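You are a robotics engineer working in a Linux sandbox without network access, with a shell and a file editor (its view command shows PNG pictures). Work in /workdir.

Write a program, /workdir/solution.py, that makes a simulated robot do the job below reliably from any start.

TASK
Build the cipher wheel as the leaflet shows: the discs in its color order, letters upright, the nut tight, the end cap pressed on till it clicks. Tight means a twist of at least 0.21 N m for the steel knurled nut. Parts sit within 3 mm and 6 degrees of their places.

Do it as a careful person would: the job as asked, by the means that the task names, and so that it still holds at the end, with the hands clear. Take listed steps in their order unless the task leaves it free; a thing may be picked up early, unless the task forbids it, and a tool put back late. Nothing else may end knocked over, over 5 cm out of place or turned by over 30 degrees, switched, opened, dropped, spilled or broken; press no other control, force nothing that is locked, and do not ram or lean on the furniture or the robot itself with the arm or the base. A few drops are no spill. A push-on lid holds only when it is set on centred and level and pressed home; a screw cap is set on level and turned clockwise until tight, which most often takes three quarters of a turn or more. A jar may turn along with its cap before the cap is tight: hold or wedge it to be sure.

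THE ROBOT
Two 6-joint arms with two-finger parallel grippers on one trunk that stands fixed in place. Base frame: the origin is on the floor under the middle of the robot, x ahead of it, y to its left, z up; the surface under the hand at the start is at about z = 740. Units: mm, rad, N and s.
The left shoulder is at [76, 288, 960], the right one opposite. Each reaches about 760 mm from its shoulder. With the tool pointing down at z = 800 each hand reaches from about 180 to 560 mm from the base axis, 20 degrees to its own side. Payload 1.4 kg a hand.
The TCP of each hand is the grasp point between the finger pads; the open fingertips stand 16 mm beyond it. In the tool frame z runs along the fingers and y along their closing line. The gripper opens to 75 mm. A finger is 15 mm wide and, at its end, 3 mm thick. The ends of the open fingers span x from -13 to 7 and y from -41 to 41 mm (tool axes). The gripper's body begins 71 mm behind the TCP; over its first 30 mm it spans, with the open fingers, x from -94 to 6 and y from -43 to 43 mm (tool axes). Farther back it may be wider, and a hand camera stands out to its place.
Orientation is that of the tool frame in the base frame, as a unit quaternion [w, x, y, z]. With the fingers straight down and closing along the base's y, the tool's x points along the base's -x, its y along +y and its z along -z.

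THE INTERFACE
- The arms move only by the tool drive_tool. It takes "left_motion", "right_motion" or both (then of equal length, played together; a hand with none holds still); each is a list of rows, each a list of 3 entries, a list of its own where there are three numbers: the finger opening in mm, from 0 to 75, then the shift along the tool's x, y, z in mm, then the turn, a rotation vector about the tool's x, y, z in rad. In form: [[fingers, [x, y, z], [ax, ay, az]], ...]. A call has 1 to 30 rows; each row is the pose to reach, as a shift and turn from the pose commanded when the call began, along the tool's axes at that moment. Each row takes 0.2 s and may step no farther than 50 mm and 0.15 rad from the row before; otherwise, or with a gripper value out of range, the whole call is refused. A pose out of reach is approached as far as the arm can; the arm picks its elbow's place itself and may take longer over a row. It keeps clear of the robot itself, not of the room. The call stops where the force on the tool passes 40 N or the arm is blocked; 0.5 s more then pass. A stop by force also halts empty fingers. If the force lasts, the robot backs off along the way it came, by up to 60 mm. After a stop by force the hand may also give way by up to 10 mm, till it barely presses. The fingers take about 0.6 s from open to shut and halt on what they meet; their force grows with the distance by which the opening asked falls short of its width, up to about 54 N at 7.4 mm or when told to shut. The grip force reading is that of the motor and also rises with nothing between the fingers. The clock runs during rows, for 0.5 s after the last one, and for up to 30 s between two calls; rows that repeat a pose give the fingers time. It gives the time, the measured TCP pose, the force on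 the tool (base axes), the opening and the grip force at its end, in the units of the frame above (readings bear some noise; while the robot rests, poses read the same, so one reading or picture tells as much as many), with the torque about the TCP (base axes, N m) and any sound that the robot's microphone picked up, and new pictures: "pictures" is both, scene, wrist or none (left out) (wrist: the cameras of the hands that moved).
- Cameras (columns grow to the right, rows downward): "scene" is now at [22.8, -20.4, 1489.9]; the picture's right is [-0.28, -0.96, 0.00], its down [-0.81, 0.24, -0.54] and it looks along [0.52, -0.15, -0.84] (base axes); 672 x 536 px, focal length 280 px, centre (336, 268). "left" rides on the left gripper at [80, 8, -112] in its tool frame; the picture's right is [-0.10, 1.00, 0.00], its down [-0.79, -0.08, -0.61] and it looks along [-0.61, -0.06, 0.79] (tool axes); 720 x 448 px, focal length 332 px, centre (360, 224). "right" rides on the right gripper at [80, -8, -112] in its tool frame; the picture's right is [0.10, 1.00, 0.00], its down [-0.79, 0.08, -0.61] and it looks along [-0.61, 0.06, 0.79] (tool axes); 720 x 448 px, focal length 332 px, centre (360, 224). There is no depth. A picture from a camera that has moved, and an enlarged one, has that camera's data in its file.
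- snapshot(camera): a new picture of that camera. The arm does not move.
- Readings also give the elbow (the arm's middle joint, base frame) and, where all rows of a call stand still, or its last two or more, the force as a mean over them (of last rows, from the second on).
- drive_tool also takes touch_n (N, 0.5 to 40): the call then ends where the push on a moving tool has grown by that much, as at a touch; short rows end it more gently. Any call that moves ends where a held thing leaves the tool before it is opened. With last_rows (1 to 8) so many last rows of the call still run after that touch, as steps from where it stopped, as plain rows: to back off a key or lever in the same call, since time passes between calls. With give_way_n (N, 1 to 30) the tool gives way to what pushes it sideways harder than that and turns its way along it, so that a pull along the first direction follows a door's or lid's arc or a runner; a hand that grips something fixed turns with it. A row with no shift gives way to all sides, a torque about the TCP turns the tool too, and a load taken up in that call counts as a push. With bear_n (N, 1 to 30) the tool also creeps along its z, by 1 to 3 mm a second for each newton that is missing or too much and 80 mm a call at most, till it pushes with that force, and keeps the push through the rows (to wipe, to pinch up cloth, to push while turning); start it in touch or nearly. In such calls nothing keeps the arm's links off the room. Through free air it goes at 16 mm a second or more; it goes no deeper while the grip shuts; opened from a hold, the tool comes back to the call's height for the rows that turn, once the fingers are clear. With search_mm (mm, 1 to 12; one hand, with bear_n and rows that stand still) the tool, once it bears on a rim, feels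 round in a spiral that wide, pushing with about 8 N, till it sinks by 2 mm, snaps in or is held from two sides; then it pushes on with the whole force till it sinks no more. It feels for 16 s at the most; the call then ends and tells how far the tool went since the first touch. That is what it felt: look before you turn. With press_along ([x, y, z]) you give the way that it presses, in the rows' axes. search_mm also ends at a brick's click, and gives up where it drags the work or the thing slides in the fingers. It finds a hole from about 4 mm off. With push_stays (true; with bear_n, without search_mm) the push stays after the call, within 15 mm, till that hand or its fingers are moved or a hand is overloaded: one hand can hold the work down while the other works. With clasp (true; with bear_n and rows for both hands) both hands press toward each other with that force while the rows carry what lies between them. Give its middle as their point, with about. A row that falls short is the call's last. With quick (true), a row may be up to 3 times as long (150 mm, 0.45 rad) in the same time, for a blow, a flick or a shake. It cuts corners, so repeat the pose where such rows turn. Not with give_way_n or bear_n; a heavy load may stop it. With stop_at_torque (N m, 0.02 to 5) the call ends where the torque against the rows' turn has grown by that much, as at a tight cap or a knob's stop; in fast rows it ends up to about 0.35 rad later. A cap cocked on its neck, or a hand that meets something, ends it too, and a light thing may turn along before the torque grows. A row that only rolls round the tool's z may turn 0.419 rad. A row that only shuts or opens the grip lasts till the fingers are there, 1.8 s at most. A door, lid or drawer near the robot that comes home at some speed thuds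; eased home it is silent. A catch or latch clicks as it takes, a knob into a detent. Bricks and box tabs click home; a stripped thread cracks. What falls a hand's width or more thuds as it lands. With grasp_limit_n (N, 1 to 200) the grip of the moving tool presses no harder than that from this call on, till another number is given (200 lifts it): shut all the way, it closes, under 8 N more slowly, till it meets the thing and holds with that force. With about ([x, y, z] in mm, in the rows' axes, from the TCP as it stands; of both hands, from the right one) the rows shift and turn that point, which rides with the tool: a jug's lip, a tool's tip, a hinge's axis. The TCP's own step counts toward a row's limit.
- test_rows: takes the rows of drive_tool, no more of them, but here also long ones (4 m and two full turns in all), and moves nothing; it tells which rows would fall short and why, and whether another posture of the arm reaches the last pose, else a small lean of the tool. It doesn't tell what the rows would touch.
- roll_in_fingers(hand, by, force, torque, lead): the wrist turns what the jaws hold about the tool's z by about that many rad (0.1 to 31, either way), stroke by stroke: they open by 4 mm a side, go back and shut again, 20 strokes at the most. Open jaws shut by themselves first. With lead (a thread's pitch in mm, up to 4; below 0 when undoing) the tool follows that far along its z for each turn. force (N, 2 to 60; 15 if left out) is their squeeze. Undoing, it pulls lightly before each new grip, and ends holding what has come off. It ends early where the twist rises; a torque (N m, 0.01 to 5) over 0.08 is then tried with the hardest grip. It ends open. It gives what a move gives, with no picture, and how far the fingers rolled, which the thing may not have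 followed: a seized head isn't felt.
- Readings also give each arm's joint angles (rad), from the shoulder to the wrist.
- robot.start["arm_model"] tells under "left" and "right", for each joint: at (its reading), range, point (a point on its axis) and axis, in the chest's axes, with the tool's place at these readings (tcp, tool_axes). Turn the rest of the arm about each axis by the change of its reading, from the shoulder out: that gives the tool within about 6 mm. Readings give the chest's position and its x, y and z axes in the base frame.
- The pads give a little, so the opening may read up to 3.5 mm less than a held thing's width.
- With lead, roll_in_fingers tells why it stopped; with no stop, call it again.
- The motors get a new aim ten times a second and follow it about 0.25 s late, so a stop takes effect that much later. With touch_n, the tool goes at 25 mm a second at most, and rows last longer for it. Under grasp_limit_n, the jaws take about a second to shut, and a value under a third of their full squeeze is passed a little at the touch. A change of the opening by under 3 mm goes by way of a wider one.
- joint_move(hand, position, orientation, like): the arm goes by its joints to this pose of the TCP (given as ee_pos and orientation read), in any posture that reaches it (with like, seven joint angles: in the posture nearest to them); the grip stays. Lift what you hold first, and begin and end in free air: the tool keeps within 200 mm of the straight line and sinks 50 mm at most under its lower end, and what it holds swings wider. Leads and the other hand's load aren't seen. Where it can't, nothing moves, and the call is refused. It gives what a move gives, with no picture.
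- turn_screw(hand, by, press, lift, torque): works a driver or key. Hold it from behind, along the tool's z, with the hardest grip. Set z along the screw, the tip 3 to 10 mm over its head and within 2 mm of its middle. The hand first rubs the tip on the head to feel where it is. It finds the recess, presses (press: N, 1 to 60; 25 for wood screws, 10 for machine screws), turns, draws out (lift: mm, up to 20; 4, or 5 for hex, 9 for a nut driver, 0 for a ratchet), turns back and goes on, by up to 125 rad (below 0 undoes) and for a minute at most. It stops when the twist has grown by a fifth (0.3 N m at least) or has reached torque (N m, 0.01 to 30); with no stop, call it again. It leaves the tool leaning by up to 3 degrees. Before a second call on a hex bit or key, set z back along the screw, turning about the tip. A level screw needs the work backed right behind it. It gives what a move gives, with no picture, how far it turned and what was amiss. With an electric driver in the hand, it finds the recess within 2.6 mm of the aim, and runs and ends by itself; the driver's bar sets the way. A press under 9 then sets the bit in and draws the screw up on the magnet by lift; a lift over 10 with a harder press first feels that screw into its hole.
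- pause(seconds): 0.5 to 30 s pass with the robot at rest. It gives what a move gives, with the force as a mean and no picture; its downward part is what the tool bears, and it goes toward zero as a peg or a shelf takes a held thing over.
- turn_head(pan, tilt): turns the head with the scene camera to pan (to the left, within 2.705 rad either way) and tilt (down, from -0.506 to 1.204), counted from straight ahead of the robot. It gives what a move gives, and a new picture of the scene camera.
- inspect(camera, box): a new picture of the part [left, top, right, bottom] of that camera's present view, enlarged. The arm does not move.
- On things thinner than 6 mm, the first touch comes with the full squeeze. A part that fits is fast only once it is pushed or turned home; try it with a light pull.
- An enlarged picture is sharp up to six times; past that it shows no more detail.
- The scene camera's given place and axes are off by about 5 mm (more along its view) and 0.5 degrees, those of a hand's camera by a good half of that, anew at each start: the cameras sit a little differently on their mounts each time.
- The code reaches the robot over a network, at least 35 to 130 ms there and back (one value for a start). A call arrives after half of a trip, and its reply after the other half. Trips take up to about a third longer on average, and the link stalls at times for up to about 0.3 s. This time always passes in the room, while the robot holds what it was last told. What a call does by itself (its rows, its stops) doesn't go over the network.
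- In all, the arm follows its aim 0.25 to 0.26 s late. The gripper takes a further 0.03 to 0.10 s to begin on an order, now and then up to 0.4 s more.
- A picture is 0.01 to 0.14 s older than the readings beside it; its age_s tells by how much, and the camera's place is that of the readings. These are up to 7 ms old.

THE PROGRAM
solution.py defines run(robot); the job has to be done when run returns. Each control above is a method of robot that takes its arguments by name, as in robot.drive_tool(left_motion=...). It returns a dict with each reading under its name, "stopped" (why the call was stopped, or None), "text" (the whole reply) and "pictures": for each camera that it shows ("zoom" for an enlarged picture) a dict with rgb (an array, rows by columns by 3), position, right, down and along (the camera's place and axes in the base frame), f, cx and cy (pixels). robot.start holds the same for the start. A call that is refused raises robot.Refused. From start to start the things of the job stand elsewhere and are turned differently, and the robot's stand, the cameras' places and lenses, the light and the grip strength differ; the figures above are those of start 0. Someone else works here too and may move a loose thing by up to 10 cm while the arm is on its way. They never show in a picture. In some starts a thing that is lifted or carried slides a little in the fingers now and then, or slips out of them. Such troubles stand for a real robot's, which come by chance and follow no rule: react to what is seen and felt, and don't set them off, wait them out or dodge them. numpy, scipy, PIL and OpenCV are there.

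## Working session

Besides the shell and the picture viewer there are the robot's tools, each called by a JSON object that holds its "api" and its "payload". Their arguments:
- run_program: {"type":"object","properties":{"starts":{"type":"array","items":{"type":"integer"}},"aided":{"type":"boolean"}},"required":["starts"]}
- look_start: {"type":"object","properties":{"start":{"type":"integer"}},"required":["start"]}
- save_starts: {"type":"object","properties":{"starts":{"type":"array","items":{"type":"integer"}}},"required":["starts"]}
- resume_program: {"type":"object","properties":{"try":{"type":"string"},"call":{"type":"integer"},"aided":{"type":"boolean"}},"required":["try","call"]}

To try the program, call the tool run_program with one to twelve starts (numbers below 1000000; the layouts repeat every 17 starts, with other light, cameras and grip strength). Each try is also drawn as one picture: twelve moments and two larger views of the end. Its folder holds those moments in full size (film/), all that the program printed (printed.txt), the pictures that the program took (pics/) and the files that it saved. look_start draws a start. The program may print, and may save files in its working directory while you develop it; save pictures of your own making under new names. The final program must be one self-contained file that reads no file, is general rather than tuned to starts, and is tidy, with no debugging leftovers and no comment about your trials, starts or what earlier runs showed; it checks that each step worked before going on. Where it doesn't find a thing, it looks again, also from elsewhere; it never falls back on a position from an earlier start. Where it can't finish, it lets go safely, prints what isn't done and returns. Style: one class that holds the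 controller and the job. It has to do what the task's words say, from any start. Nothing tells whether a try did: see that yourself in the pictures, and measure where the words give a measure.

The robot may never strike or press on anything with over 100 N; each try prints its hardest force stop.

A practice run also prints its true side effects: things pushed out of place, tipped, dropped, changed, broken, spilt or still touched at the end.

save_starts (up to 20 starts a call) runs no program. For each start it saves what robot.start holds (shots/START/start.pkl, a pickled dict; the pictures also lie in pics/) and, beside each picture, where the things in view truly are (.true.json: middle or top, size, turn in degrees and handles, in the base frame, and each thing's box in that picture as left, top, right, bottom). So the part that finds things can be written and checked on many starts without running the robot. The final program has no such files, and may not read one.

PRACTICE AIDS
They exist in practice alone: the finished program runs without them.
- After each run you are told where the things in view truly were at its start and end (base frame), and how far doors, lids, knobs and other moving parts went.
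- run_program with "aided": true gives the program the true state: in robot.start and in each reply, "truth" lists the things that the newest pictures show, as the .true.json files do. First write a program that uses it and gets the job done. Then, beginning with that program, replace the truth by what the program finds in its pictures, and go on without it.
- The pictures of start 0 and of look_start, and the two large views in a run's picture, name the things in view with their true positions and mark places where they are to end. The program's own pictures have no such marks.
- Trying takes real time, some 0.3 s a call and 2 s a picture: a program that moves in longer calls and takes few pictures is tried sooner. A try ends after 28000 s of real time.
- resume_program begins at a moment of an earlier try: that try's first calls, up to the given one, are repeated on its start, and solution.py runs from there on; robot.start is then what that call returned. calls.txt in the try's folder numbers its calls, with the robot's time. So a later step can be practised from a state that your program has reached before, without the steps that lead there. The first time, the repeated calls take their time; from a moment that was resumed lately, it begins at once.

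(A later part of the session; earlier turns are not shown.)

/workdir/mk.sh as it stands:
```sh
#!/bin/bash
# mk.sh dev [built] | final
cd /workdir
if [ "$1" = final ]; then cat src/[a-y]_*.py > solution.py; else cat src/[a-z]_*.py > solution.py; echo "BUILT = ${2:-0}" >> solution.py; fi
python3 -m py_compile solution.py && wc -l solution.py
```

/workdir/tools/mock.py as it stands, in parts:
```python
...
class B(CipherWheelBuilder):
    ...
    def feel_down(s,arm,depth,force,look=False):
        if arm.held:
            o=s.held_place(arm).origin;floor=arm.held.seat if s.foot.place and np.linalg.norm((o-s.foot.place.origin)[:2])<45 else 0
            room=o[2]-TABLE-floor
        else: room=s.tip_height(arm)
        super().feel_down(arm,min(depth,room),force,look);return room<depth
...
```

```bash
cd /workdir && sed -i 's/s\.tip_height(arm)/tip_height(s.pose(arm))/' tools/mock.py && timeout 550 python3 tools/mock.py 4 2>&1 | tail -20; ./mk.sh dev; wc -l solution.py
```

```text
The cipher wheel is built.
4 sim 339 calls 180 pics 88 cpu 13 site [400. 107.]->[400. 107.] blu:L-5/4 yel:L5/0 red:L5/0 whi:L5/2 pur:L0/2 ora:L5/2 tea:L-5/5 fir:L15/3 sec:R20/4 bri:L-5/8 nut:L0/0 turn l0 200 end:L0/1 []
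2102 solution.py
2102 solution.py
```

{"api": "run_program", "payload": {"starts": [125,126,127,128,129,130,132,133,134,135], "aided": true}}

```text
start 125: the program ran to its end; ended at 595 s after 238 calls; force stops 0; side effects: none; picture: runs/036_start125/film.png
truly, at the start (base frame, mm): green iron foot middle [520.0, -6.0, 810.0], turned -62.0 degrees; blue cipher disc middle [329.0, -223.0, 746.0], turned 96.0 degrees; yellow cipher disc middle [515.0, 191.0, 746.0], turned -105.0 degrees; red cipher disc middle [537.0, 305.0, 746.0], turned 106.0 degrees; white cipher disc middle [337.0, -151.0, 746.0], turned -89.0 degrees; purple cipher disc middle [491.0, 111.0, 746.0], turned 12.0 degrees; orange cipher disc middle [456.0, -204.0, 746.0], turned -94.0 degrees; teal cipher disc middle [395.0, 230.0, 746.0], turned -109.0 degrees; brass post middle [517.0, -132.0, 799.0], turned 101.0 degrees; brass post middle [526.0, -179.0, 799.0], turned 101.0 degrees; maple bridge middle [371.0, -27.0, 745.0], turned 98.0 degrees; steel knurled nut middle [390.0, 82.0, 747.0], turned 177.0 degrees; white end cap middle [324.0, -53.0, 750.0], turned -22.0 degrees; red stamp handle middle [360.0, 470.0, 768.0], turned -90.0 degrees; letter frame middle [424.0, 470.0, 765.0], turned -90.0 degrees; letter block middle [375.0, 600.0, 756.0], turned -90.0 degrees
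truly, at the end (base frame, mm): green iron foot middle [441.0, 5.0, 810.0], turned -61.0 degrees; blue cipher disc middle [441.0, 6.0, 763.0], turned 161.0 degrees; yellow cipher disc middle [441.0, 5.0, 775.0], turned -133.0 degrees; red cipher disc middle [441.0, 5.0, 787.0], turned 68.0 degrees; white cipher disc middle [441.0, 5.0, 799.0], turned -91.0 degrees; purple cipher disc middle [441.0, 5.0, 811.0], turned 5.0 degrees; orange cipher disc middle [441.0, 5.0, 823.0], turned -57.0 degrees; teal cipher disc middle [442.0, 5.0, 835.0], turned -136.0 degrees; brass post middle [422.0, 40.0, 800.0], turned -167.0 degrees; brass post middle [460.0, -30.0, 800.0], turned 104.0 degrees; maple bridge middle [441.0, 6.0, 848.0], turned 118.0 degrees; steel knurled nut middle [441.0, 5.0, 860.0], turned 103.0 degrees; white end cap middle [441.0, 5.0, 881.0], turned -9.0 degrees; red stamp handle middle [360.0, 470.0, 768.0], turned -90.0 degrees; cipher leaflet middle [437.0, -477.0, 873.0], turned -90.0 degrees; letter block middle [375.0, 600.0, 756.0], turned -90.0 degrees
truly, parts that move: crayon case lid turns from 0 (shut) to 115 (open) degrees: -0 at the start, -0 to -0 on the way, -0 at the end; hole punch lever turns from 0 (shut) to 27 (open) degrees: -0 at the start, -0 to -0 on the way, -0 at the end
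The cipher wheel is built.

start 126: the program ran to its end; ended at 595 s after 229 calls; force stops 0; side effects: none; picture: runs/036_start126/film.png
truly, at the start (base frame, mm): green iron foot middle [472.0, 4.0, 810.0], turned -88.0 degrees; blue cipher disc middle [462.0, -209.0, 746.0], turned 77.0 degrees; yellow cipher disc middle [512.0, 237.0, 746.0], turned 107.0 degrees; red cipher disc middle [426.0, 193.0, 746.0], turned -29.0 degrees; white cipher disc middle [408.0, -107.0, 746.0], turned 87.0 degrees; purple cipher disc middle [555.0, 2.0, 746.0], turned 93.0 degrees; orange cipher disc middle [352.0, -203.0, 746.0], turned -24.0 degrees; teal cipher disc middle [418.0, 116.0, 746.0], turned 100.0 degrees; brass post middle [554.0, -98.0, 799.0], turned 108.0 degrees; brass post middle [569.0, -144.0, 799.0], turned 108.0 degrees; maple bridge middle [351.0, 20.0, 745.0], turned 38.0 degrees; steel knurled nut middle [568.0, 135.0, 747.0], turned 138.0 degrees; white end cap middle [365.0, 213.0, 750.0], turned 125.0 degrees; brass thumb nut middle [425.0, 294.0, 747.0], turned 90.0 degrees; brass thumb nut middle [405.0, 348.0, 747.0], turned 90.0 degrees; post holder middle [562.0, -121.0, 748.0], turned -72.0 degrees
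truly, at the end (base frame, mm): green iron foot middle [451.0, 20.0, 810.0], turned -89.0 degrees; blue cipher disc middle [451.0, 20.0, 763.0], turned 145.0 degrees; yellow cipher disc middle [451.0, 20.0, 775.0], turned 81.0 degrees; red cipher disc middle [451.0, 20.0, 787.0], turned -39.0 degrees; white cipher disc middle [451.0, 20.0, 799.0], turned 89.0 degrees; purple cipher disc middle [451.0, 20.0, 811.0], turned 77.0 degrees; orange cipher disc middle [451.0, 20.0, 823.0], turned 65.0 degrees; teal cipher disc middle [451.0, 20.0, 835.0], turned 113.0 degrees; brass post middle [451.0, 60.0, 800.0], turned 172.0 degrees; brass post middle [451.0, -20.0, 800.0], turned 175.0 degrees; maple bridge middle [451.0, 20.0, 848.0], turned -90.0 degrees; steel knurled nut middle [451.0, 20.0, 860.0], turned 47.0 degrees; white end cap middle [451.0, 20.0, 881.0], turned 110.0 degrees; cipher leaflet middle [414.0, -481.0, 873.0], turned -91.0 degrees; red stamp handle middle [360.0, 470.0, 768.0], turned -90.0 degrees; brass thumb nut middle [405.0, 348.0, 747.0], turned 90.0 degrees
truly, parts that move: hole punch lever turns from 0 (shut) to 27 (open) degrees: -0 at the start, -0 to -0 on the way, -0 at the end; crayon case lid turns from 0 (shut) to 115 (open) degrees: -0 at the start, -0 to -0 on the way, -0 at the end
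The cipher wheel is built.

start 127: the program ran to its end; ended at 804 s after 346 calls; force stops 0; side effects: none; picture: runs/036_start127/film.png
truly, at the start (base frame, mm): green iron foot middle [567.0, -45.0, 810.0], turned -52.0 degrees; blue cipher disc middle [373.0, -86.0, 746.0], turned 165.0 degrees; yellow cipher disc middle [587.0, 189.0, 746.0], turned 124.0 degrees; red cipher disc middle [410.0, -182.0, 746.0], turned 79.0 degrees; white cipher disc middle [412.0, -260.0, 746.0], turned -95.0 degrees; purple cipher disc middle [612.0, 75.0, 746.0], turned 151.0 degrees; orange cipher disc middle [493.0, -217.0, 746.0], turned 103.0 degrees; teal cipher disc middle [424.0, 87.0, 746.0], turned -13.0 degrees; brass post middle [606.0, -164.0, 799.0], turned 71.0 degrees; brass post middle [590.0, -209.0, 799.0], turned 71.0 degrees; maple bridge middle [453.0, -83.0, 745.0], turned -101.0 degrees; steel knurled nut middle [518.0, 60.0, 747.0], turned -94.0 degrees; white end cap middle [441.0, 145.0, 750.0], turned -76.0 degrees; red stamp handle middle [410.0, 420.0, 768.0], turned -90.0 degrees; letter block middle [425.0, 550.0, 756.0], turned -90.0 degrees; letter frame middle [474.0, 420.0, 765.0], turned -90.0 degrees
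truly, at the end (base frame, mm): green iron foot middle [435.0, -47.0, 810.0], turned -51.0 degrees; blue cipher disc middle [435.0, -47.0, 763.0], turned 170.0 degrees; yellow cipher disc middle [435.0, -47.0, 775.0], turned 100.0 degrees; red cipher disc middle [435.0, -47.0, 787.0], turned 84.0 degrees; white cipher disc middle [435.0, -47.0, 799.0], turned -100.0 degrees; purple cipher disc middle [435.0, -47.0, 811.0], turned 125.0 degrees; orange cipher disc middle [435.0, -47.0, 823.0], turned 118.0 degrees; teal cipher disc middle [435.0, -47.0, 835.0], turned -18.0 degrees; brass post middle [756.0, -119.0, 747.0], turned -149.0 degrees; brass post middle [460.0, -78.0, 800.0], turned -95.0 degrees; maple bridge middle [501.0, -145.0, 745.0], turned -159.0 degrees; steel knurled nut middle [518.0, 60.0, 747.0], turned -94.0 degrees; white end cap middle [441.0, 145.0, 750.0], turned -76.0 degrees; red stamp handle middle [410.0, 420.0, 768.0], turned -90.0 degrees; letter block middle [425.0, 550.0, 756.0], turned -90.0 degrees; cipher leaflet middle [481.0, -538.0, 873.0], turned -89.0 degrees
truly, parts that move: hole punch lever turns from 0 (shut) to 27 (open) degrees: -0 at the start, -0 to -0 on the way, -0 at the end; crayon case lid turns from 0 (shut) to 115 (open) degrees: -0 at the start, -0 to -0 on the way, -0 at the end
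Trying to put on the first post: the first post has slipped out of the fingers.
Trying to put on the first post: the first post has slipped out of the fingers.
Trying to put on the first post: the first post has slipped out of the fingers.
Trying to put on the first post: the first post has slipped out of the fingers.
Trying to put on the first post: the first post has slipped out of the fingers.
Trying to put on the first post: the first post has slipped out of the fingers.
Trying to put on the second post: the post holder is not where it was seen.
Trying to put on the second post: the post holder is not where it was seen.
Trying to put on the second post: the post holder is not to be seen.
Trying to put on the second post: the post holder is not to be seen.
Trying to put on the second post: the post holder is not to be seen.
Trying to put on the second post: the post holder is not where it was seen.
Trying to put on the second post: the post holder is not to be seen.
Not done: put on the second post; put on the bridge; put on the nut; tighten the nut; press on the end cap.

start 128: the program ran to its end; ended at 588 s after 234 calls; force stops 0; side effects: none; picture: runs/036_start128/film.png
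truly, at the start (base frame, mm): green iron foot middle [477.0, 2.0, 810.0], turned 7.0 degrees; blue cipher disc middle [272.0, -180.0, 746.0], turned -93.0 degrees; yellow cipher disc middle [518.0, 212.0, 746.0], turned 65.0 degrees; red cipher disc middle [301.0, 163.0, 746.0], turned -120.0 degrees; white cipher disc middle [344.0, -171.0, 746.0], turned -86.0 degrees; purple cipher disc middle [519.0, 104.0, 746.0], turned -124.0 degrees; orange cipher disc middle [337.0, -84.0, 746.0], turned -169.0 degrees; teal cipher disc middle [374.0, 249.0, 746.0], turned 89.0 degrees; brass post middle [427.0, -119.0, 799.0], turned 80.0 degrees; brass post middle [419.0, -166.0, 799.0], turned 80.0 degrees; maple bridge middle [434.0, 147.0, 745.0], turned -98.0 degrees; steel knurled nut middle [264.0, 266.0, 747.0], turned 167.0 degrees; white end cap middle [493.0, 325.0, 750.0], turned 76.0 degrees; post holder middle [423.0, -143.0, 748.0], turned -100.0 degrees; brass thumb nut middle [375.0, 344.0, 747.0], turned 90.0 degrees; brass thumb nut middle [355.0, 398.0, 747.0], turned 90.0 degrees
truly, at the end (base frame, mm): green iron foot middle [411.0, 8.0, 810.0], turned 7.0 degrees; blue cipher disc middle [410.0, 8.0, 763.0], turned -63.0 degrees; yellow cipher disc middle [410.0, 9.0, 775.0], turned 46.0 degrees; red cipher disc middle [410.0, 9.0, 787.0], turned -126.0 degrees; white cipher disc middle [411.0, 9.0, 799.0], turned -133.0 degrees; purple cipher disc middle [411.0, 8.0, 811.0], turned -135.0 degrees; orange cipher disc middle [411.0, 8.0, 823.0], turned -159.0 degrees; teal cipher disc middle [411.0, 8.0, 835.0], turned 61.0 degrees; brass post middle [451.0, 13.0, 800.0], turned 60.0 degrees; brass post middle [371.0, 4.0, 800.0], turned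 76.0 degrees; maple bridge middle [411.0, 8.0, 848.0], turned 6.0 degrees; steel knurled nut middle [411.0, 8.0, 860.0], turned 131.0 degrees; white end cap middle [411.0, 8.0, 881.0], turned 66.0 degrees; red stamp handle middle [310.0, 520.0, 768.0], turned -90.0 degrees; cipher leaflet middle [400.0, -440.0, 873.0], turned -91.0 degrees; brass thumb nut middle [355.0, 398.0, 747.0], turned 90.0 degrees
truly, parts that move: crayon case lid turns from 0 (shut) to 115 (open) degrees: -0 at the start, -0 to -0 on the way, -0 at the end; hole punch lever turns from 0 (shut) to 27 (open) degrees: -0 at the start, -0 to -0 on the way, -0 at the end
Trying to put on the white disc: the fingers have not closed on the white disc.
The cipher wheel is built.

start 129: the program ran to its end; ended at 599 s after 238 calls; force stops 0; side effects: none; picture: runs/036_start129/film.png
truly, at the start (base frame, mm): green iron foot middle [485.0, -5.0, 810.0], turned -90.0 degrees; blue cipher disc middle [359.0, 86.0, 746.0], turned 117.0 degrees; yellow cipher disc middle [545.0, 227.0, 746.0], turned -164.0 degrees; red cipher disc middle [440.0, 115.0, 746.0], turned -176.0 degrees; white cipher disc middle [441.0, -136.0, 746.0], turned -129.0 degrees; purple cipher disc middle [549.0, 133.0, 746.0], turned -15.0 degrees; orange cipher disc middle [366.0, -170.0, 746.0], turned -14.0 degrees; teal cipher disc middle [370.0, 179.0, 746.0], turned 170.0 degrees; brass post middle [515.0, -133.0, 799.0], turned 84.0 degrees; brass post middle [510.0, -181.0, 799.0], turned 84.0 degrees; maple bridge middle [363.0, -25.0, 745.0], turned -132.0 degrees; steel knurled nut middle [557.0, 56.0, 747.0], turned -90.0 degrees; white end cap middle [366.0, 250.0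, 750.0], turned -178.0 degrees; post holder middle [512.0, -157.0, 748.0], turned -96.0 degrees; brass thumb nut middle [425.0, 294.0, 747.0], turned 90.0 degrees; brass thumb nut middle [405.0, 348.0, 747.0], turned 90.0 degrees
truly, at the end (base frame, mm): green iron foot middle [408.0, -11.0, 810.0], turned -90.0 degrees; blue cipher disc middle [408.0, -11.0, 763.0], turned 91.0 degrees; yellow cipher disc middle [407.0, -11.0, 775.0], turned 174.0 degrees; red cipher disc middle [408.0, -11.0, 787.0], turned -178.0 degrees; white cipher disc middle [407.0, -11.0, 799.0], turned -110.0 degrees; purple cipher disc middle [407.0, -11.0, 811.0], turned -17.0 degrees; orange cipher disc middle [408.0, -11.0, 823.0], turned -35.0 degrees; teal cipher disc middle [407.0, -11.0, 835.0], turned 139.0 degrees; brass post middle [408.0, -51.0, 800.0], turned 156.0 degrees; brass post middle [407.0, 29.0, 800.0], turned 164.0 degrees; maple bridge middle [407.0, -11.0, 848.0], turned -91.0 degrees; steel knurled nut middle [408.0, -11.0, 860.0], turned -144.0 degrees; white end cap middle [408.0, -11.0, 881.0], turned 160.0 degrees; red stamp handle middle [360.0, 470.0, 768.0], turned -90.0 degrees; cipher leaflet middle [436.0, -472.0, 873.0], turned -96.0 degrees; brass thumb nut middle [405.0, 348.0, 747.0], turned 90.0 degrees
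truly, parts that move: crayon case lid turns from 0 (shut) to 115 (open) degrees: -0 at the start, -0 to -0 on the way, -0 at the end; hole punch lever turns from 0 (shut) to 27 (open) degrees: -0 at the start, -0 to -0 on the way, -0 at the end
The cipher wheel is built.

start 130: the program ran to its end; ended at 531 s after 226 calls; force stops 0; side effects: none; picture: runs/036_start130/film.png
truly, at the start (base frame, mm): green iron foot middle [391.0, -45.0, 810.0], turned -93.0 degrees; blue cipher disc middle [275.0, -270.0, 746.0], turned -146.0 degrees; yellow cipher disc middle [246.0, 156.0, 746.0], turned 6.0 degrees; red cipher disc middle [343.0, 103.0, 746.0], turned 110.0 degrees; white cipher disc middle [345.0, -164.0, 746.0], turned 97.0 degrees; purple cipher disc middle [365.0, 178.0, 746.0], turned -87.0 degrees; orange cipher disc middle [256.0, -170.0, 746.0], turned -168.0 degrees; teal cipher disc middle [455.0, 134.0, 746.0], turned 59.0 degrees; brass post middle [408.0, -199.0, 799.0], turned 88.0 degrees; brass post middle [407.0, -247.0, 799.0], turned 88.0 degrees; maple bridge middle [285.0, 0.0, 745.0], turned -87.0 degrees; steel knurled nut middle [228.0, 31.0, 747.0], turned 42.0 degrees; white end cap middle [422.0, -138.0, 750.0], turned -82.0 degrees; post holder middle [408.0, -223.0, 748.0], turned -92.0 degrees; brass thumb nut middle [325.0, 244.0, 747.0], turned 90.0 degrees; hole punch lever middle [552.0, -350.0, 795.0], turned to -0.0 degrees (shut 0.0, open 27.0)
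truly, at the end (base frame, mm): green iron foot middle [390.0, -44.0, 810.0], turned -94.0 degrees; blue cipher disc middle [390.0, -44.0, 763.0], turned -131.0 degrees; yellow cipher disc middle [390.0, -44.0, 775.0], turned -28.0 degrees; red cipher disc middle [390.0, -44.0, 787.0], turned 106.0 degrees; white cipher disc middle [390.0, -44.0, 799.0], turned 53.0 degrees; purple cipher disc middle [390.0, -44.0, 811.0], turned -95.0 degrees; orange cipher disc middle [390.0, -44.0, 823.0], turned -173.0 degrees; teal cipher disc middle [390.0, -44.0, 835.0], turned 29.0 degrees; brass post middle [387.0, -84.0, 800.0], turned 151.0 degrees; brass post middle [393.0, -4.0, 800.0], turned 169.0 degrees; maple bridge middle [390.0, -45.0, 848.0], turned -95.0 degrees; steel knurled nut middle [390.0, -44.0, 860.0], turned 27.0 degrees; white end cap middle [390.0, -44.0, 881.0], turned -95.0 degrees; cipher leaflet middle [319.0, -536.0, 873.0], turned -88.0 degrees; red stamp handle middle [260.0, 420.0, 768.0], turned -90.0 degrees; letter block middle [275.0, 550.0, 756.0], turned -90.0 degrees
truly, parts that move: hole punch lever turns from 0 (shut) to 27 (open) degrees: -0 at the start, -0 to -0 on the way, -0 at the end; crayon case lid turns from 0 (shut) to 115 (open) degrees: -0 at the start, -0 to -0 on the way, -0 at the end
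The cipher wheel is built.

start 132: the program ran to its end; ended at 552 s after 255 calls; force stops 0; side effects: none; picture: runs/036_start132/film.png
truly, at the start (base frame, mm): green iron foot middle [567.0, 57.0, 810.0], turned 1.0 degrees; blue cipher disc middle [423.0, 12.0, 746.0], turned -15.0 degrees; yellow cipher disc middle [433.0, 87.0, 746.0], turned -10.0 degrees; red cipher disc middle [428.0, 191.0, 746.0], turned -159.0 degrees; white cipher disc middle [460.0, -72.0, 746.0], turned -157.0 degrees; purple cipher disc middle [555.0, 191.0, 746.0], turned -111.0 degrees; orange cipher disc middle [366.0, -67.0, 746.0], turned -32.0 degrees; teal cipher disc middle [399.0, 279.0, 746.0], turned -8.0 degrees; brass post middle [553.0, -29.0, 799.0], turned 72.0 degrees; brass post middle [538.0, -75.0, 799.0], turned 72.0 degrees; maple bridge middle [337.0, 39.0, 745.0], turned 108.0 degrees; steel knurled nut middle [348.0, 144.0, 747.0], turned -34.0 degrees; white end cap middle [307.0, -145.0, 750.0], turned -66.0 degrees; post holder middle [545.0, -52.0, 748.0], turned -108.0 degrees; brass thumb nut middle [425.0, 344.0, 747.0], turned 90.0 degrees; cipher leaflet middle [426.0, -402.0, 873.0], turned -97.0 degrees
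truly, at the end (base frame, mm): green iron foot middle [429.0, 62.0, 810.0], turned 0.0 degrees; blue cipher disc middle [429.0, 62.0, 763.0], turned -9.0 degrees; yellow cipher disc middle [429.0, 62.0, 775.0], turned -14.0 degrees; red cipher disc middle [429.0, 61.0, 787.0], turned -162.0 degrees; white cipher disc middle [429.0, 62.0, 799.0], turned -160.0 degrees; purple cipher disc middle [429.0, 62.0, 811.0], turned -135.0 degrees; orange cipher disc middle [429.0, 62.0, 823.0], turned 3.0 degrees; teal cipher disc middle [429.0, 62.0, 835.0], turned -52.0 degrees; brass post middle [389.0, 62.0, 800.0], turned 36.0 degrees; brass post middle [469.0, 62.0, 800.0], turned 51.0 degrees; maple bridge middle [429.0, 62.0, 848.0], turned 179.0 degrees; steel knurled nut middle [429.0, 62.0, 860.0], turned -138.0 degrees; white end cap middle [429.0, 62.0, 881.0], turned -50.0 degrees; red stamp handle middle [360.0, 520.0, 768.0], turned -90.0 degrees; cipher leaflet middle [426.0, -402.0, 873.0], turned -97.0 degrees; brass thumb nut middle [405.0, 398.0, 747.0], turned 90.0 degrees
truly, parts that move: crayon case lid turns from 0 (shut) to 115 (open) degrees: -0 at the start, -0 to -0 on the way, -0 at the end; hole punch lever turns from 0 (shut) to 27 (open) degrees: -0 at the start, -0 to -0 on the way, -0 at the end
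The cipher wheel is built.

start 133: the program ran to its end; ended at 589 s after 264 calls; force stops 0; side effects: none; picture: runs/036_start133/film.png
truly, at the start (base frame, mm): green iron foot middle [615.0, -14.0, 810.0], turned -20.0 degrees; blue cipher disc middle [452.0, -265.0, 746.0], turned 60.0 degrees; yellow cipher disc middle [557.0, 143.0, 746.0], turned -105.0 degrees; red cipher disc middle [398.0, 165.0, 746.0], turned -170.0 degrees; white cipher disc middle [547.0, -123.0, 746.0], turned 149.0 degrees; purple cipher disc middle [458.0, 83.0, 746.0], turned -85.0 degrees; orange cipher disc middle [459.0, -184.0, 746.0], turned -89.0 degrees; teal cipher disc middle [500.0, 14.0, 746.0], turned 2.0 degrees; brass post middle [582.0, -223.0, 799.0], turned 76.0 degrees; maple bridge middle [375.0, 2.0, 745.0], turned -107.0 degrees; steel knurled nut middle [604.0, 211.0, 747.0], turned 60.0 degrees; white end cap middle [435.0, -126.0, 750.0], turned 11.0 degrees; red stamp handle middle [410.0, 420.0, 768.0], turned -90.0 degrees; letter block middle [425.0, 550.0, 756.0], turned -90.0 degrees; letter frame middle [474.0, 420.0, 765.0], turned -90.0 degrees; post holder middle [577.0, -246.0, 748.0], turned -104.0 degrees
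truly, at the end (base frame, mm): green iron foot middle [420.0, -52.0, 810.0], turned -24.0 degrees; blue cipher disc middle [420.0, -52.0, 763.0], turned 43.0 degrees; yellow cipher disc middle [420.0, -52.0, 775.0], turned -131.0 degrees; red cipher disc middle [420.0, -52.0, 787.0], turned 174.0 degrees; white cipher disc middle [420.0, -52.0, 799.0], turned 151.0 degrees; purple cipher disc middle [420.0, -52.0, 811.0], turned -113.0 degrees; orange cipher disc middle [420.0, -52.0, 823.0], turned -27.0 degrees; teal cipher disc middle [420.0, -52.0, 835.0], turned 15.0 degrees; brass post middle [456.0, -69.0, 800.0], turned 49.0 degrees; brass post middle [384.0, -35.0, 800.0], turned 58.0 degrees; maple bridge middle [420.0, -52.0, 848.0], turned -25.0 degrees; steel knurled nut middle [420.0, -52.0, 860.0], turned -25.0 degrees; white end cap middle [420.0, -52.0, 881.0], turned -62.0 degrees; red stamp handle middle [410.0, 420.0, 768.0], turned -90.0 degrees; letter block middle [425.0, 550.0, 756.0], turned -90.0 degrees; letter frame middle [474.0, 420.0, 765.0], turned -90.0 degrees
truly, parts that move: crayon case lid turns from 0 (shut) to 115 (open) degrees: -0 at the start, -0 to -0 on the way, -0 at the end; hole punch lever turns from 0 (shut) to 27 (open) degrees: -0 at the start, -0 to -0 on the way, -0 at the end
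Trying to put on the orange disc: the orange disc has slipped out of the fingers.
Trying to press on the end cap: the fingers have not closed on the end cap.
The cipher wheel is built.

start 134: the program ran to its end; ended at 650 s after 296 calls; force stops 0; side effects: none; picture: runs/036_start134/film.png
truly, at the start (base frame, mm): green iron foot middle [437.0, -24.0, 810.0], turned -46.0 degrees; blue cipher disc middle [262.0, -223.0, 746.0], turned 83.0 degrees; yellow cipher disc middle [460.0, 268.0, 746.0], turned -20.0 degrees; red cipher disc middle [331.0, 107.0, 746.0], turned -175.0 degrees; white cipher disc middle [351.0, -176.0, 746.0], turned -115.0 degrees; purple cipher disc middle [408.0, 110.0, 746.0], turned -63.0 degrees; orange cipher disc middle [267.0, -116.0, 746.0], turned -44.0 degrees; teal cipher disc middle [381.0, 231.0, 746.0], turned 58.0 degrees; brass post middle [438.0, -166.0, 799.0], turned 110.0 degrees; brass post middle [454.0, -211.0, 799.0], turned 110.0 degrees; maple bridge middle [244.0, -1.0, 745.0], turned -116.0 degrees; steel knurled nut middle [269.0, 112.0, 747.0], turned -174.0 degrees; white end cap middle [311.0, 222.0, 750.0], turned 4.0 degrees; post holder middle [446.0, -189.0, 748.0], turned -70.0 degrees; hole punch lever middle [552.0, -300.0, 795.0], turned to -0.0 degrees (shut 0.0, open 27.0); brass thumb nut middle [325.0, 294.0, 747.0], turned 90.0 degrees
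truly, at the end (base frame, mm): green iron foot middle [437.0, -24.0, 810.0], turned -46.0 degrees; blue cipher disc middle [437.0, -24.0, 763.0], turned 153.0 degrees; yellow cipher disc middle [437.0, -24.0, 775.0], turned -42.0 degrees; red cipher disc middle [437.0, -24.0, 787.0], turned -179.0 degrees; white cipher disc middle [437.0, -24.0, 799.0], turned -87.0 degrees; purple cipher disc middle [437.0, -23.0, 811.0], turned -46.0 degrees; orange cipher disc middle [437.0, -24.0, 823.0], turned -87.0 degrees; teal cipher disc middle [437.0, -24.0, 835.0], turned 57.0 degrees; brass post middle [464.0, -53.0, 800.0], turned 32.0 degrees; brass post middle [409.0, 5.0, 800.0], turned -8.0 degrees; maple bridge middle [436.0, -24.0, 848.0], turned 133.0 degrees; steel knurled nut middle [437.0, -24.0, 860.0], turned 96.0 degrees; white end cap middle [437.0, -24.0, 881.0], turned 12.0 degrees; cipher leaflet middle [320.0, -489.0, 873.0], turned -89.0 degrees; red stamp handle middle [260.0, 470.0, 768.0], turned -90.0 degrees; brass thumb nut middle [305.0, 348.0, 747.0], turned 90.0 degrees
truly, parts that move: hole punch lever turns from 0 (shut) to 27 (open) degrees: -0 at the start, -0 to -0 on the way, -0 at the end; crayon case lid turns from 0 (shut) to 115 (open) degrees: -0 at the start, -0 to -0 on the way, -0 at the end
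The cipher wheel is built.

start 135: the program ran to its end; ended at 608 s after 246 calls; force stops 0; side effects: none; picture: runs/036_start135/film.png
truly, at the start (base frame, mm): green iron foot middle [458.0, 3.0, 810.0], turned -99.0 degrees; blue cipher disc middle [308.0, -211.0, 746.0], turned 83.0 degrees; yellow cipher disc middle [510.0, 229.0, 746.0], turned 62.0 degrees; red cipher disc middle [390.0, 202.0, 746.0], turned 152.0 degrees; white cipher disc middle [400.0, -166.0, 746.0], turned -22.0 degrees; purple cipher disc middle [481.0, 139.0, 746.0], turned -74.0 degrees; orange cipher disc middle [319.0, -130.0, 746.0], turned -25.0 degrees; teal cipher disc middle [289.0, 221.0, 746.0], turned 36.0 degrees; brass post middle [477.0, -179.0, 799.0], turned 96.0 degrees; brass post middle [483.0, -226.0, 799.0], turned 96.0 degrees; maple bridge middle [343.0, -10.0, 745.0], turned -64.0 degrees; steel knurled nut middle [345.0, 113.0, 747.0], turned 0.0 degrees; white end cap middle [267.0, 110.0, 750.0], turned -40.0 degrees; post holder middle [480.0, -202.0, 748.0], turned -84.0 degrees; brass thumb nut middle [375.0, 294.0, 747.0], turned 90.0 degrees; brass thumb nut middle [355.0, 348.0, 747.0], turned 90.0 degrees
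truly, at the end (base frame, mm): green iron foot middle [459.0, 4.0, 810.0], turned -100.0 degrees; blue cipher disc middle [460.0, 3.0, 763.0], turned 50.0 degrees; yellow cipher disc middle [459.0, 4.0, 775.0], turned 44.0 degrees; red cipher disc middle [459.0, 4.0, 787.0], turned 144.0 degrees; white cipher disc middle [459.0, 4.0, 799.0], turned 3.0 degrees; purple cipher disc middle [459.0, 4.0, 811.0], turned -71.0 degrees; orange cipher disc middle [459.0, 4.0, 823.0], turned -31.0 degrees; teal cipher disc middle [459.0, 4.0, 835.0], turned 48.0 degrees; brass post middle [467.0, 43.0, 800.0], turned 159.0 degrees; brass post middle [452.0, -36.0, 800.0], turned 174.0 degrees; maple bridge middle [459.0, 3.0, 848.0], turned 79.0 degrees; steel knurled nut middle [459.0, 4.0, 860.0], turned -65.0 degrees; white end cap middle [459.0, 4.0, 881.0], turned -7.0 degrees; red stamp handle middle [310.0, 470.0, 768.0], turned -90.0 degrees; cipher leaflet middle [396.0, -487.0, 873.0], turned -91.0 degrees; brass thumb nut middle [355.0, 348.0, 747.0], turned 90.0 degrees
truly, parts that move: crayon case lid turns from 0 (shut) to 115 (open) degrees: -0 at the start, -0 to -0 on the way, -0 at the end; hole punch lever turns from 0 (shut) to 27 (open) degrees: -0 at the start, -0 to -0 on the way, -0 at the end
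The cipher wheel is built.
```

```bash
cd /workdir && grep -n '!!\|^==\|STEP' runs/036_start127/log.txt | cut -c1-160 | head -50; cat tools/sec.sh tools/rng.sh
```

```text
509:139 305.3 !! peek the first post has slipped out of the fingers
568:157 346.8 !! swivel the first post has slipped out of the fingers
631:177 397.5 !! swivel the first post has slipped out of the fingers
691:196 443.7 !! swivel the first post has slipped out of the fingers
743:209 472.6 !! grasp the first post has slipped out of the fingers
797:222 500.8 !! swivel the first post has slipped out of the fingers
900:251 572.9 !! sight the post holder is not where it was seen
937:258 586.9 !! sight the post holder is not where it was seen
996:276 637.2 !! require the post holder is not to be seen
1055:294 683.3 !! require the post holder is not to be seen
1115:313 731.2 !! require the post holder is not to be seen
1152:320 742.5 !! sight the post holder is not where it was seen
1213:340 797.1 !! require the post holder is not to be seen
#!/bin/bash
# sec.sh run from-pattern to-pattern
awk -v a="$2" -v b="$3" '$0~a{on=1} on&&$0~b{exit} on' /workdir/runs/$1/log.txt | grep -v search_table | sed -e 's/  */ /g' | cut -c1-${4:-170}
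#!/bin/bash
# rng.sh run first last [width]
awk -v a=$2 -v b=$3 '$1>=a && $1<=b' /workdir/runs/$1/log.txt | grep -v "search_table\|showing${5:+\|$5}" | sed -e 's/  */ /g; s/ M \[[^]]*\]//' | cut -c1-${4:-150}
```

View /workdir/runs/036_start127/film.png

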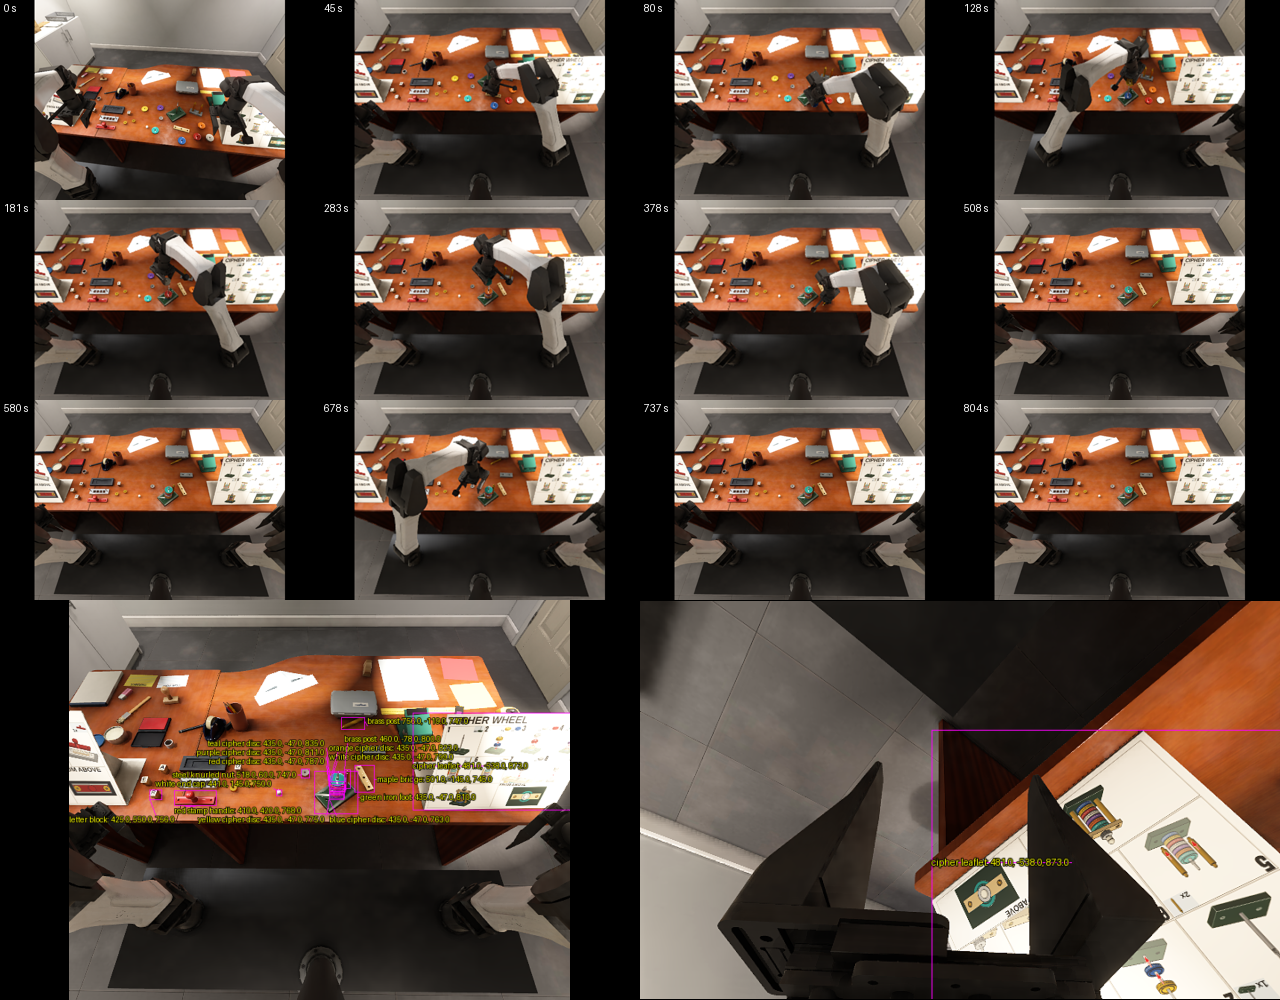

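```bash
cd /workdir && sed -n 470,700p runs/036_start127/log.txt | grep -v "search_table\|showing" | sed -e 's/  */ /g; s/ M \[[^]]*\]//' | cut -c1-165
```

```text
128 282.9 locate_foot m 0.48 e 0.63 q 0.73 d [-1.8 0.9 -2.1] yaw -0.3 lean [ 0.3 -0.2] 0.6s
128 282.9 OVER est [ 9.5 8.6 161.4] true [ 10. 9. 161.] tilt 0 ERR [-0.5 -0.4 0.4]
128 282.9 - line_up right teal disc
129 285.0 drive r 4 [429.4 -42.9 908.4] gap 46.9 F [1.4, 0.8, 0.0] 
129 285.0 fit_held m 0.37 q 0.62 d [-0.1 0. 0.3] rot [-0.1 0.3 0.1] 0.1s
129 285.0 locate_foot m 0.49 e 0.62 q 0.74 d [ 0.7 -1. 0.1] yaw 0.1 lean [0. 0.1] 0.2s
129 285.0 OVER est [ -1.4 1.2 146.5] true [ -1. 1. 147.] tilt 0 ERR [-0.4 0.2 -0.5]
130 286.4 drive r 2 [431.2 -44. 909.3] gap 46.9 F [1.7, 0.7, 0.5] 
130 286.4 fit_held m 0.36 q 0.60 d [-0.1 0. 0.3] rot [-0. 0.3 0. ] 0.1s
130 286.4 locate_foot m 0.49 e 0.61 q 0.72 d [ 0.3 -0.3 0.1] yaw -0.1 lean [-0. 0.] 0.2s
130 286.4 OVER est [ 0.3 0.4 147.4] true [ 1. 0. 148.] tilt 0 ERR [-0.8 0.4 -0.6]
130 286.4 - lower_in right teal disc
131 290.0 drive r 13 {'touch_n': 5} [430.7 -44.2 850.9] gap 46.9 F [0.2, 0.3, 0.5] TOUCH row 13 
131 290.0 - release right
132 291.1 drive r 1 [431.7 -43.9 850.5] gap 62.7 F [1.5, -0.8, 0.8] 
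133 292.7 drive r 5 [430.8 -43.7 912.4] gap 62.7 F [0.4, -0.1, -0.9] 
133 292.7 - confirm_seated teal disc right
133 292.7 locate_foot m 0.54 e 0.65 q 0.77 d [-0.7 0.8 0.1] yaw 0.2 lean [0. 0.1] 0.5s
133 292.7 == add first post
133 292.7 - require foot
133 292.7 - has_landed_well first post
133 292.7 - fetch first post
133 292.7 - require post holder
133 292.7 plan right cost 4.5 tilt 25 take yaw 11
133 292.7 plan right cost 5.7 tilt 30 take yaw 21
133 292.7 plan right cost 4.5 tilt 25 take yaw 11
134 296.4 drive r 10 [ 582.2 -208.4 897. ] gap 29.8 F [2.7, -0.2, 1.0] 
134 296.4 locate grey m 0.55 q 0.65 d [ 5.6 -2. -0. ] yaw -0.2 lean [-0.9 0.6] 0.2s
134 296.4 - grasp right first post
135 297.6 drive r 1 [ 587.9 -209.6 881.8] gap 29.8 F [2.6, 0.3, -0.1] 
136 299.6 drive r 7 {'touch_n': 4} [ 586.9 -206.8 851.4] gap 29.8 F [0.8, -0.5, 0.1] 
136 299.6 locate grey m 0.55 q 0.66 d [-0.8 0.8 -0. ] yaw 0.2 lean [-1. 0.5] 0.1s
137 301.0 drive r 2 [ 586.7 -207.7 850. ] gap 13.0 F [1.2, -0.1, 1.6] 
138 302.4 drive r 4 [ 585.6 -208.6 874.9] gap 13.0 F [1.6, 0.0, -0.6] 
138 302.4 fit_held_post q 0.53 d [ 0.1 -0.5 0.9] rot [ 0.3 -0.5 -0.1] 0.0s
138 302.4 put yaw (130, 3.5)
138 302.4 - peek right first post
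139 305.3 drive r 18 [ 563.7 -183.5 922.2] gap 0.3 F [-1.9, -0.1, -0.6] stopped in row 8 (right hand): the held thing left the tool; the commanded pose is now the me
139 305.3 !! peek the first post has slipped out of the fingers
139 305.3 == back_off
140 306.3 drive r 1 [ 563.3 -183.3 920.6] gap 8.1 F [2.2, 1.2, -0.1] 
141 307.6 drive r 3 [ 564.2 -183. 947.8] gap 8.1 F [-1.1, 0.6, -0.9] 
141 307.6 == survey
142 311.0 drive r 14 [ 157.8 -441. 952.3] gap 8.1 F [-0.2, -0.2, 0.0] 
145 312.1 == add first post
145 312.1 - require foot
145 312.1 - has_landed_well first post
145 312.1 - fetch first post
145 312.1 - require first post
145 312.1 plan right cost 10.8 tilt 30 take yaw -29
145 312.1 plan right cost 168.0 tilt 20 take yaw -29
145 312.1 plan right cost 9.9 tilt 25 take yaw -29
146 319.1 drive r 16 [ 532.6 -177.6 808.8] gap 29.8 F [-2.4, -0.7, 0.1] 
146 319.1 locate_fallen_post m 0.57 from [ 572.4 -214. 746.8] to [ 570.7 -211.5 756.4] axis [-86.9 49.4 -1. ] true [([756.0, -119.0, 747.0], 90, -149.0), ([559.0, -1
146 319.1 - grasp right first post
147 323.1 drive r 1 [ 531. -179. 799.8] gap 29.8 F [-3.1, -0.5, 0.0] 
148 324.9 drive r 6 {'touch_n': 4} [ 530.2 -179.5 771. ] gap 29.8 F [-0.3, -0.6, 0.2] 
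148 324.9 locate brass m 0.59 q 0.67 d [ 1.2 -0.3 0.6] yaw 0.5 lean [-50.1 27.8] 0.1s
149 326.2 drive r 2 [ 531.5 -178.4 769.8] gap 12.7 F [-2.7, -1.2, 1.0] 
150 327.7 drive r 4 [ 530.9 -180.1 794.1] gap 12.7 F [0.8, 0.9, -1.9] 
150 327.7 - right_post right
150 327.7 - swivel right
151 332.8 drive r 18 [ 381.3 -229.3 862.5] gap 12.7 F [1.6, 0.6, -1.6] 
152 335.6 drive r 11 [ 401.6 -170.2 862.6] gap 12.7 F [0.0, -1.6, -0.3] 
153 338.2 drive r 10 {'touch_n': 4} [ 404.5 -170.1 826. ] gap 12.7 F [0.5, 1.2, 1.0] TOUCH row 10 
154 339.5 drive r 3 [ 405. -170. 825.9] gap 13.5 F [0.7, 1.8, -1.2] 
155 343.7 drive r 18 [ 409.7 -177.1 823.3] gap 13.5 F [1.1, 1.0, -2.6] 
156 345.7 drive r 7 [ 411.7 -181.6 822.1] gap 13.5 F [-0.7, -0.6, -0.6] 
157 346.8 drive r 1 [ 411.4 -181.1 822.3] gap 0.2 F [0.4, 0.3, 0.6] stopped in row 1 (right hand): the held thing left the tool; the commanded pose is now the measur
157 346.8 !! swivel the first post has slipped out of the fingers
157 346.8 == back_off
158 347.8 drive r 1 [ 411.4 -180.9 822.4] gap 8.2 F [-0.4, -0.6, 0.4] 
159 349.0 drive r 3 [ 411.6 -181. 847.8] gap 8.2 F [1.9, 1.0, 0.2] 
159 349.0 == survey
160 353.5 drive r 18 [ 244.4 -341.9 973.2] gap 8.2 F [1.1, -0.2, -0.2] 
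161 356.4 drive r 11 [ 156.7 -437.8 950.8] gap 8.2 F [0.2, 0.6, -0.3] 
164 357.5 == add first post
164 357.5 - require foot
164 357.5 - has_landed_well first post
164 357.5 - fetch first post
164 357.5 - require first post
164 357.5 plan right cost 10.9 tilt 25 take yaw -48
164 357.5 plan right cost 24.4 tilt 15 take yaw 132
164 357.5 plan right cost 13.5 tilt 25 take yaw -48
165 363.7 drive r 14 [ 370.1 -132. 803.3] gap 30.3 F [-0.7, -1.5, 1.1] 
165 363.7 locate_fallen_post m 0.56 from [ 396.4 -177.3 746.8] to [ 406.8 -184.5 747.5] axis [-66.5 73.8 11.8] true [([756.0, -119.0, 747.0], 90, -149.0), ([396.0, -
165 363.7 plan right cost 10.5 tilt 20 take yaw -48
166 368.3 drive r 3 [ 376.3 -144.1 811.4] gap 30.3 F [0.4, -0.1, -0.4] 
166 368.3 locate_fallen_post m 0.59 from [ 406.8 -184.5 751.8] to [ 409.8 -188. 748.6] axis [-67.1 73.4 10.8] true [([756.0, -119.0, 747.0], 90, -149.0), ([396.0, -1
166 368.3 - grasp right first post
167 372.9 drive r 2 [ 379.8 -143.2 795.7] gap 30.3 F [0.0, 0.2, 0.7] 
168 374.9 drive r 7 {'touch_n': 4} [ 377.8 -144.5 763.5] gap 30.3 F [-0.2, 0.5, 0.6] 
168 374.9 locate brass m 0.55 q 0.61 d [-2.7 1.5 2.5] yaw -0.0 lean [-38.4 42.1] 0.1s
169 376.2 drive r 2 [ 377.9 -143.6 764.8] gap 12.8 F [1.2, 0.7, -0.6] 
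170 377.7 drive r 4 [ 376.3 -143.8 793.2] gap 12.8 F [0.2, 0.0, -1.1] 
170 377.7 - right_post right
170 377.7 - swivel right
171 383.0 drive r 18 [ 355.2 -224.1 869.6] gap 12.9 F [0.6, 2.4, -1.8] 
172 386.4 drive r 14 [ 406.3 -171.2 859. ] gap 12.9 F [-1.2, -2.3, -1.1] 
173 388.7 drive r 10 {'touch_n': 4} [ 404.8 -170. 825.2] gap 12.9 F [0.9, 0.6, -0.6] TOUCH row 8 
174 389.9 drive r 3 [ 405.3 -169.9 825. ] gap 13.5 F [-0.5, -0.7, 0.0] 
175 394.1 drive r 18 [ 414.3 -183.8 826.6] gap 13.8 F [0.1, -0.6, 3.6] 
176 396.7 drive r 7 [ 412.6 -183.6 822.3] gap 0.0 F [-1.6, 0.5, -0.3] stopped in row 7 (right hand): the held thing left the tool; the commanded pose is now the meas
177 397.5 drive r 1 [ 412.8 -183.4 822.3] gap 0.0 F [-0.1, -0.4, 0.5] 
177 397.5 !! swivel the first post has slipped out of the fingers
177 397.5 == back_off
178 398.5 drive r 1 [ 413. -183.5 822. ] gap 8.1 F [0.0, -0.6, 0.4] 
179 399.7 drive r 3 [ 412.5 -182.8 845. ] gap 8.1 F [-1.0, 0.9, 0.0] 
179 399.7 == survey
180 404.4 drive r 18 [ 253.7 -335.3 945. ] gap 8.1 F [-0.7, -0.3, -0.7] 
181 407.0 drive r 10 [ 154.8 -439.7 950.7] gap 8.1 F [0.9, -0.3, 0.7] 
184 408.1 == add first post
184 408.1 - require foot
184 408.1 - has_landed_well first post
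184 408.1 - fetch first post
184 408.1 - require first post
184 408.1 plan right cost 14.8 tilt 30 take yaw -61
184 408.1 plan right cost 192.8 tilt 40 take yaw -61
184 408.1 plan right cost 14.5 tilt 25 take yaw -61
185 414.4 drive r 13 [ 432.2 -210.1 798.8] gap 30.0 F [-1.4, -0.4, 0.0] 
185 414.4 locate_fallen_post m 0.54 from [ 452.5 -260.1 746.8] to [ 457.7 -262.3 749.2] axis [-48.5 87. 8.9] true [([756.0, -119.0, 747.0], 90, -149.0), ([445.0, -23
185 414.4 - grasp right first post
186 418.6 drive r 1 [ 434.4 -211.6 795.5] gap 30.0 F [0.0, -0.3, -0.8] 
187 420.6 drive r 7 {'touch_n': 4} [ 434.5 -211.4 762.8] gap 30.0 F [0.7, -0.3, 0.5] 
187 420.6 locate brass m 0.57 q 0.65 d [-2.7 3.2 1.6] yaw 0.1 lean [-27.8 49.8] 0.1s
188 422.0 drive r 2 [ 432.4 -211.2 765. ] gap 12.8 F [0.0, 0.1, 0.6] 
189 423.4 drive r 4 [ 430.4 -211. 792.3] gap 12.8 F [0.9, 0.2, -2.0] 
189 423.4 - right_post right
189 423.4 - swivel right
190 428.6 drive r 18 [ 354.1 -203.8 851.3] gap 12.8 F [1.7, 0.9, -1.7] 
191 432.4 drive r 16 [ 403.2 -167.6 858.3] gap 12.8 F [0.9, 1.4, -0.4] 
192 434.9 drive r 10 {'touch_n': 4} [ 405.2 -169.5 824.3] gap 12.5 F [-0.4, 1.1, -1.2] TOUCH row 9 
193 436.2 drive r 3 [ 405.2 -169.6 824.1] gap 13.5 F [1.3, 1.6, -0.2] 
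194 440.5 drive r 18 [ 414.7 -183.8 824.4] gap 13.6 F [-0.6, -1.8, 4.0] 
195 442.9 drive r 7 [ 412.5 -182.6 819.4] gap 0.0 F [-1.4, -0.8, -0.2] stopped in row 7 (right hand): the held thing left the tool; the commanded pose is now the mea
196 443.7 drive r 1 [ 413.2 -182.5 819.7] gap 0.0 F [0.7, -0.6, -0.3] 
196 443.7 !! swivel the first post has slipped out of the fingers
196 443.7 == back_off
197 444.8 drive r 1 [ 412.2 -182.3 819.3] gap 7.9 F [1.1, 0.6, 0.2] 
198 446.0 drive r 3 [ 412.5 -181.6 843.2] gap 7.9 F [0.4, 0.1, -0.9] 
198 446.0 == survey
199 450.5 drive r 18 [ 260.8 -337.2 947.2] gap 7.9 F [1.1, -0.8, 0.1] 
200 453.1 drive r 10 [ 155.8 -441.3 950.6] gap 7.9 F [-0.2, 0.9, -0.2] 
```

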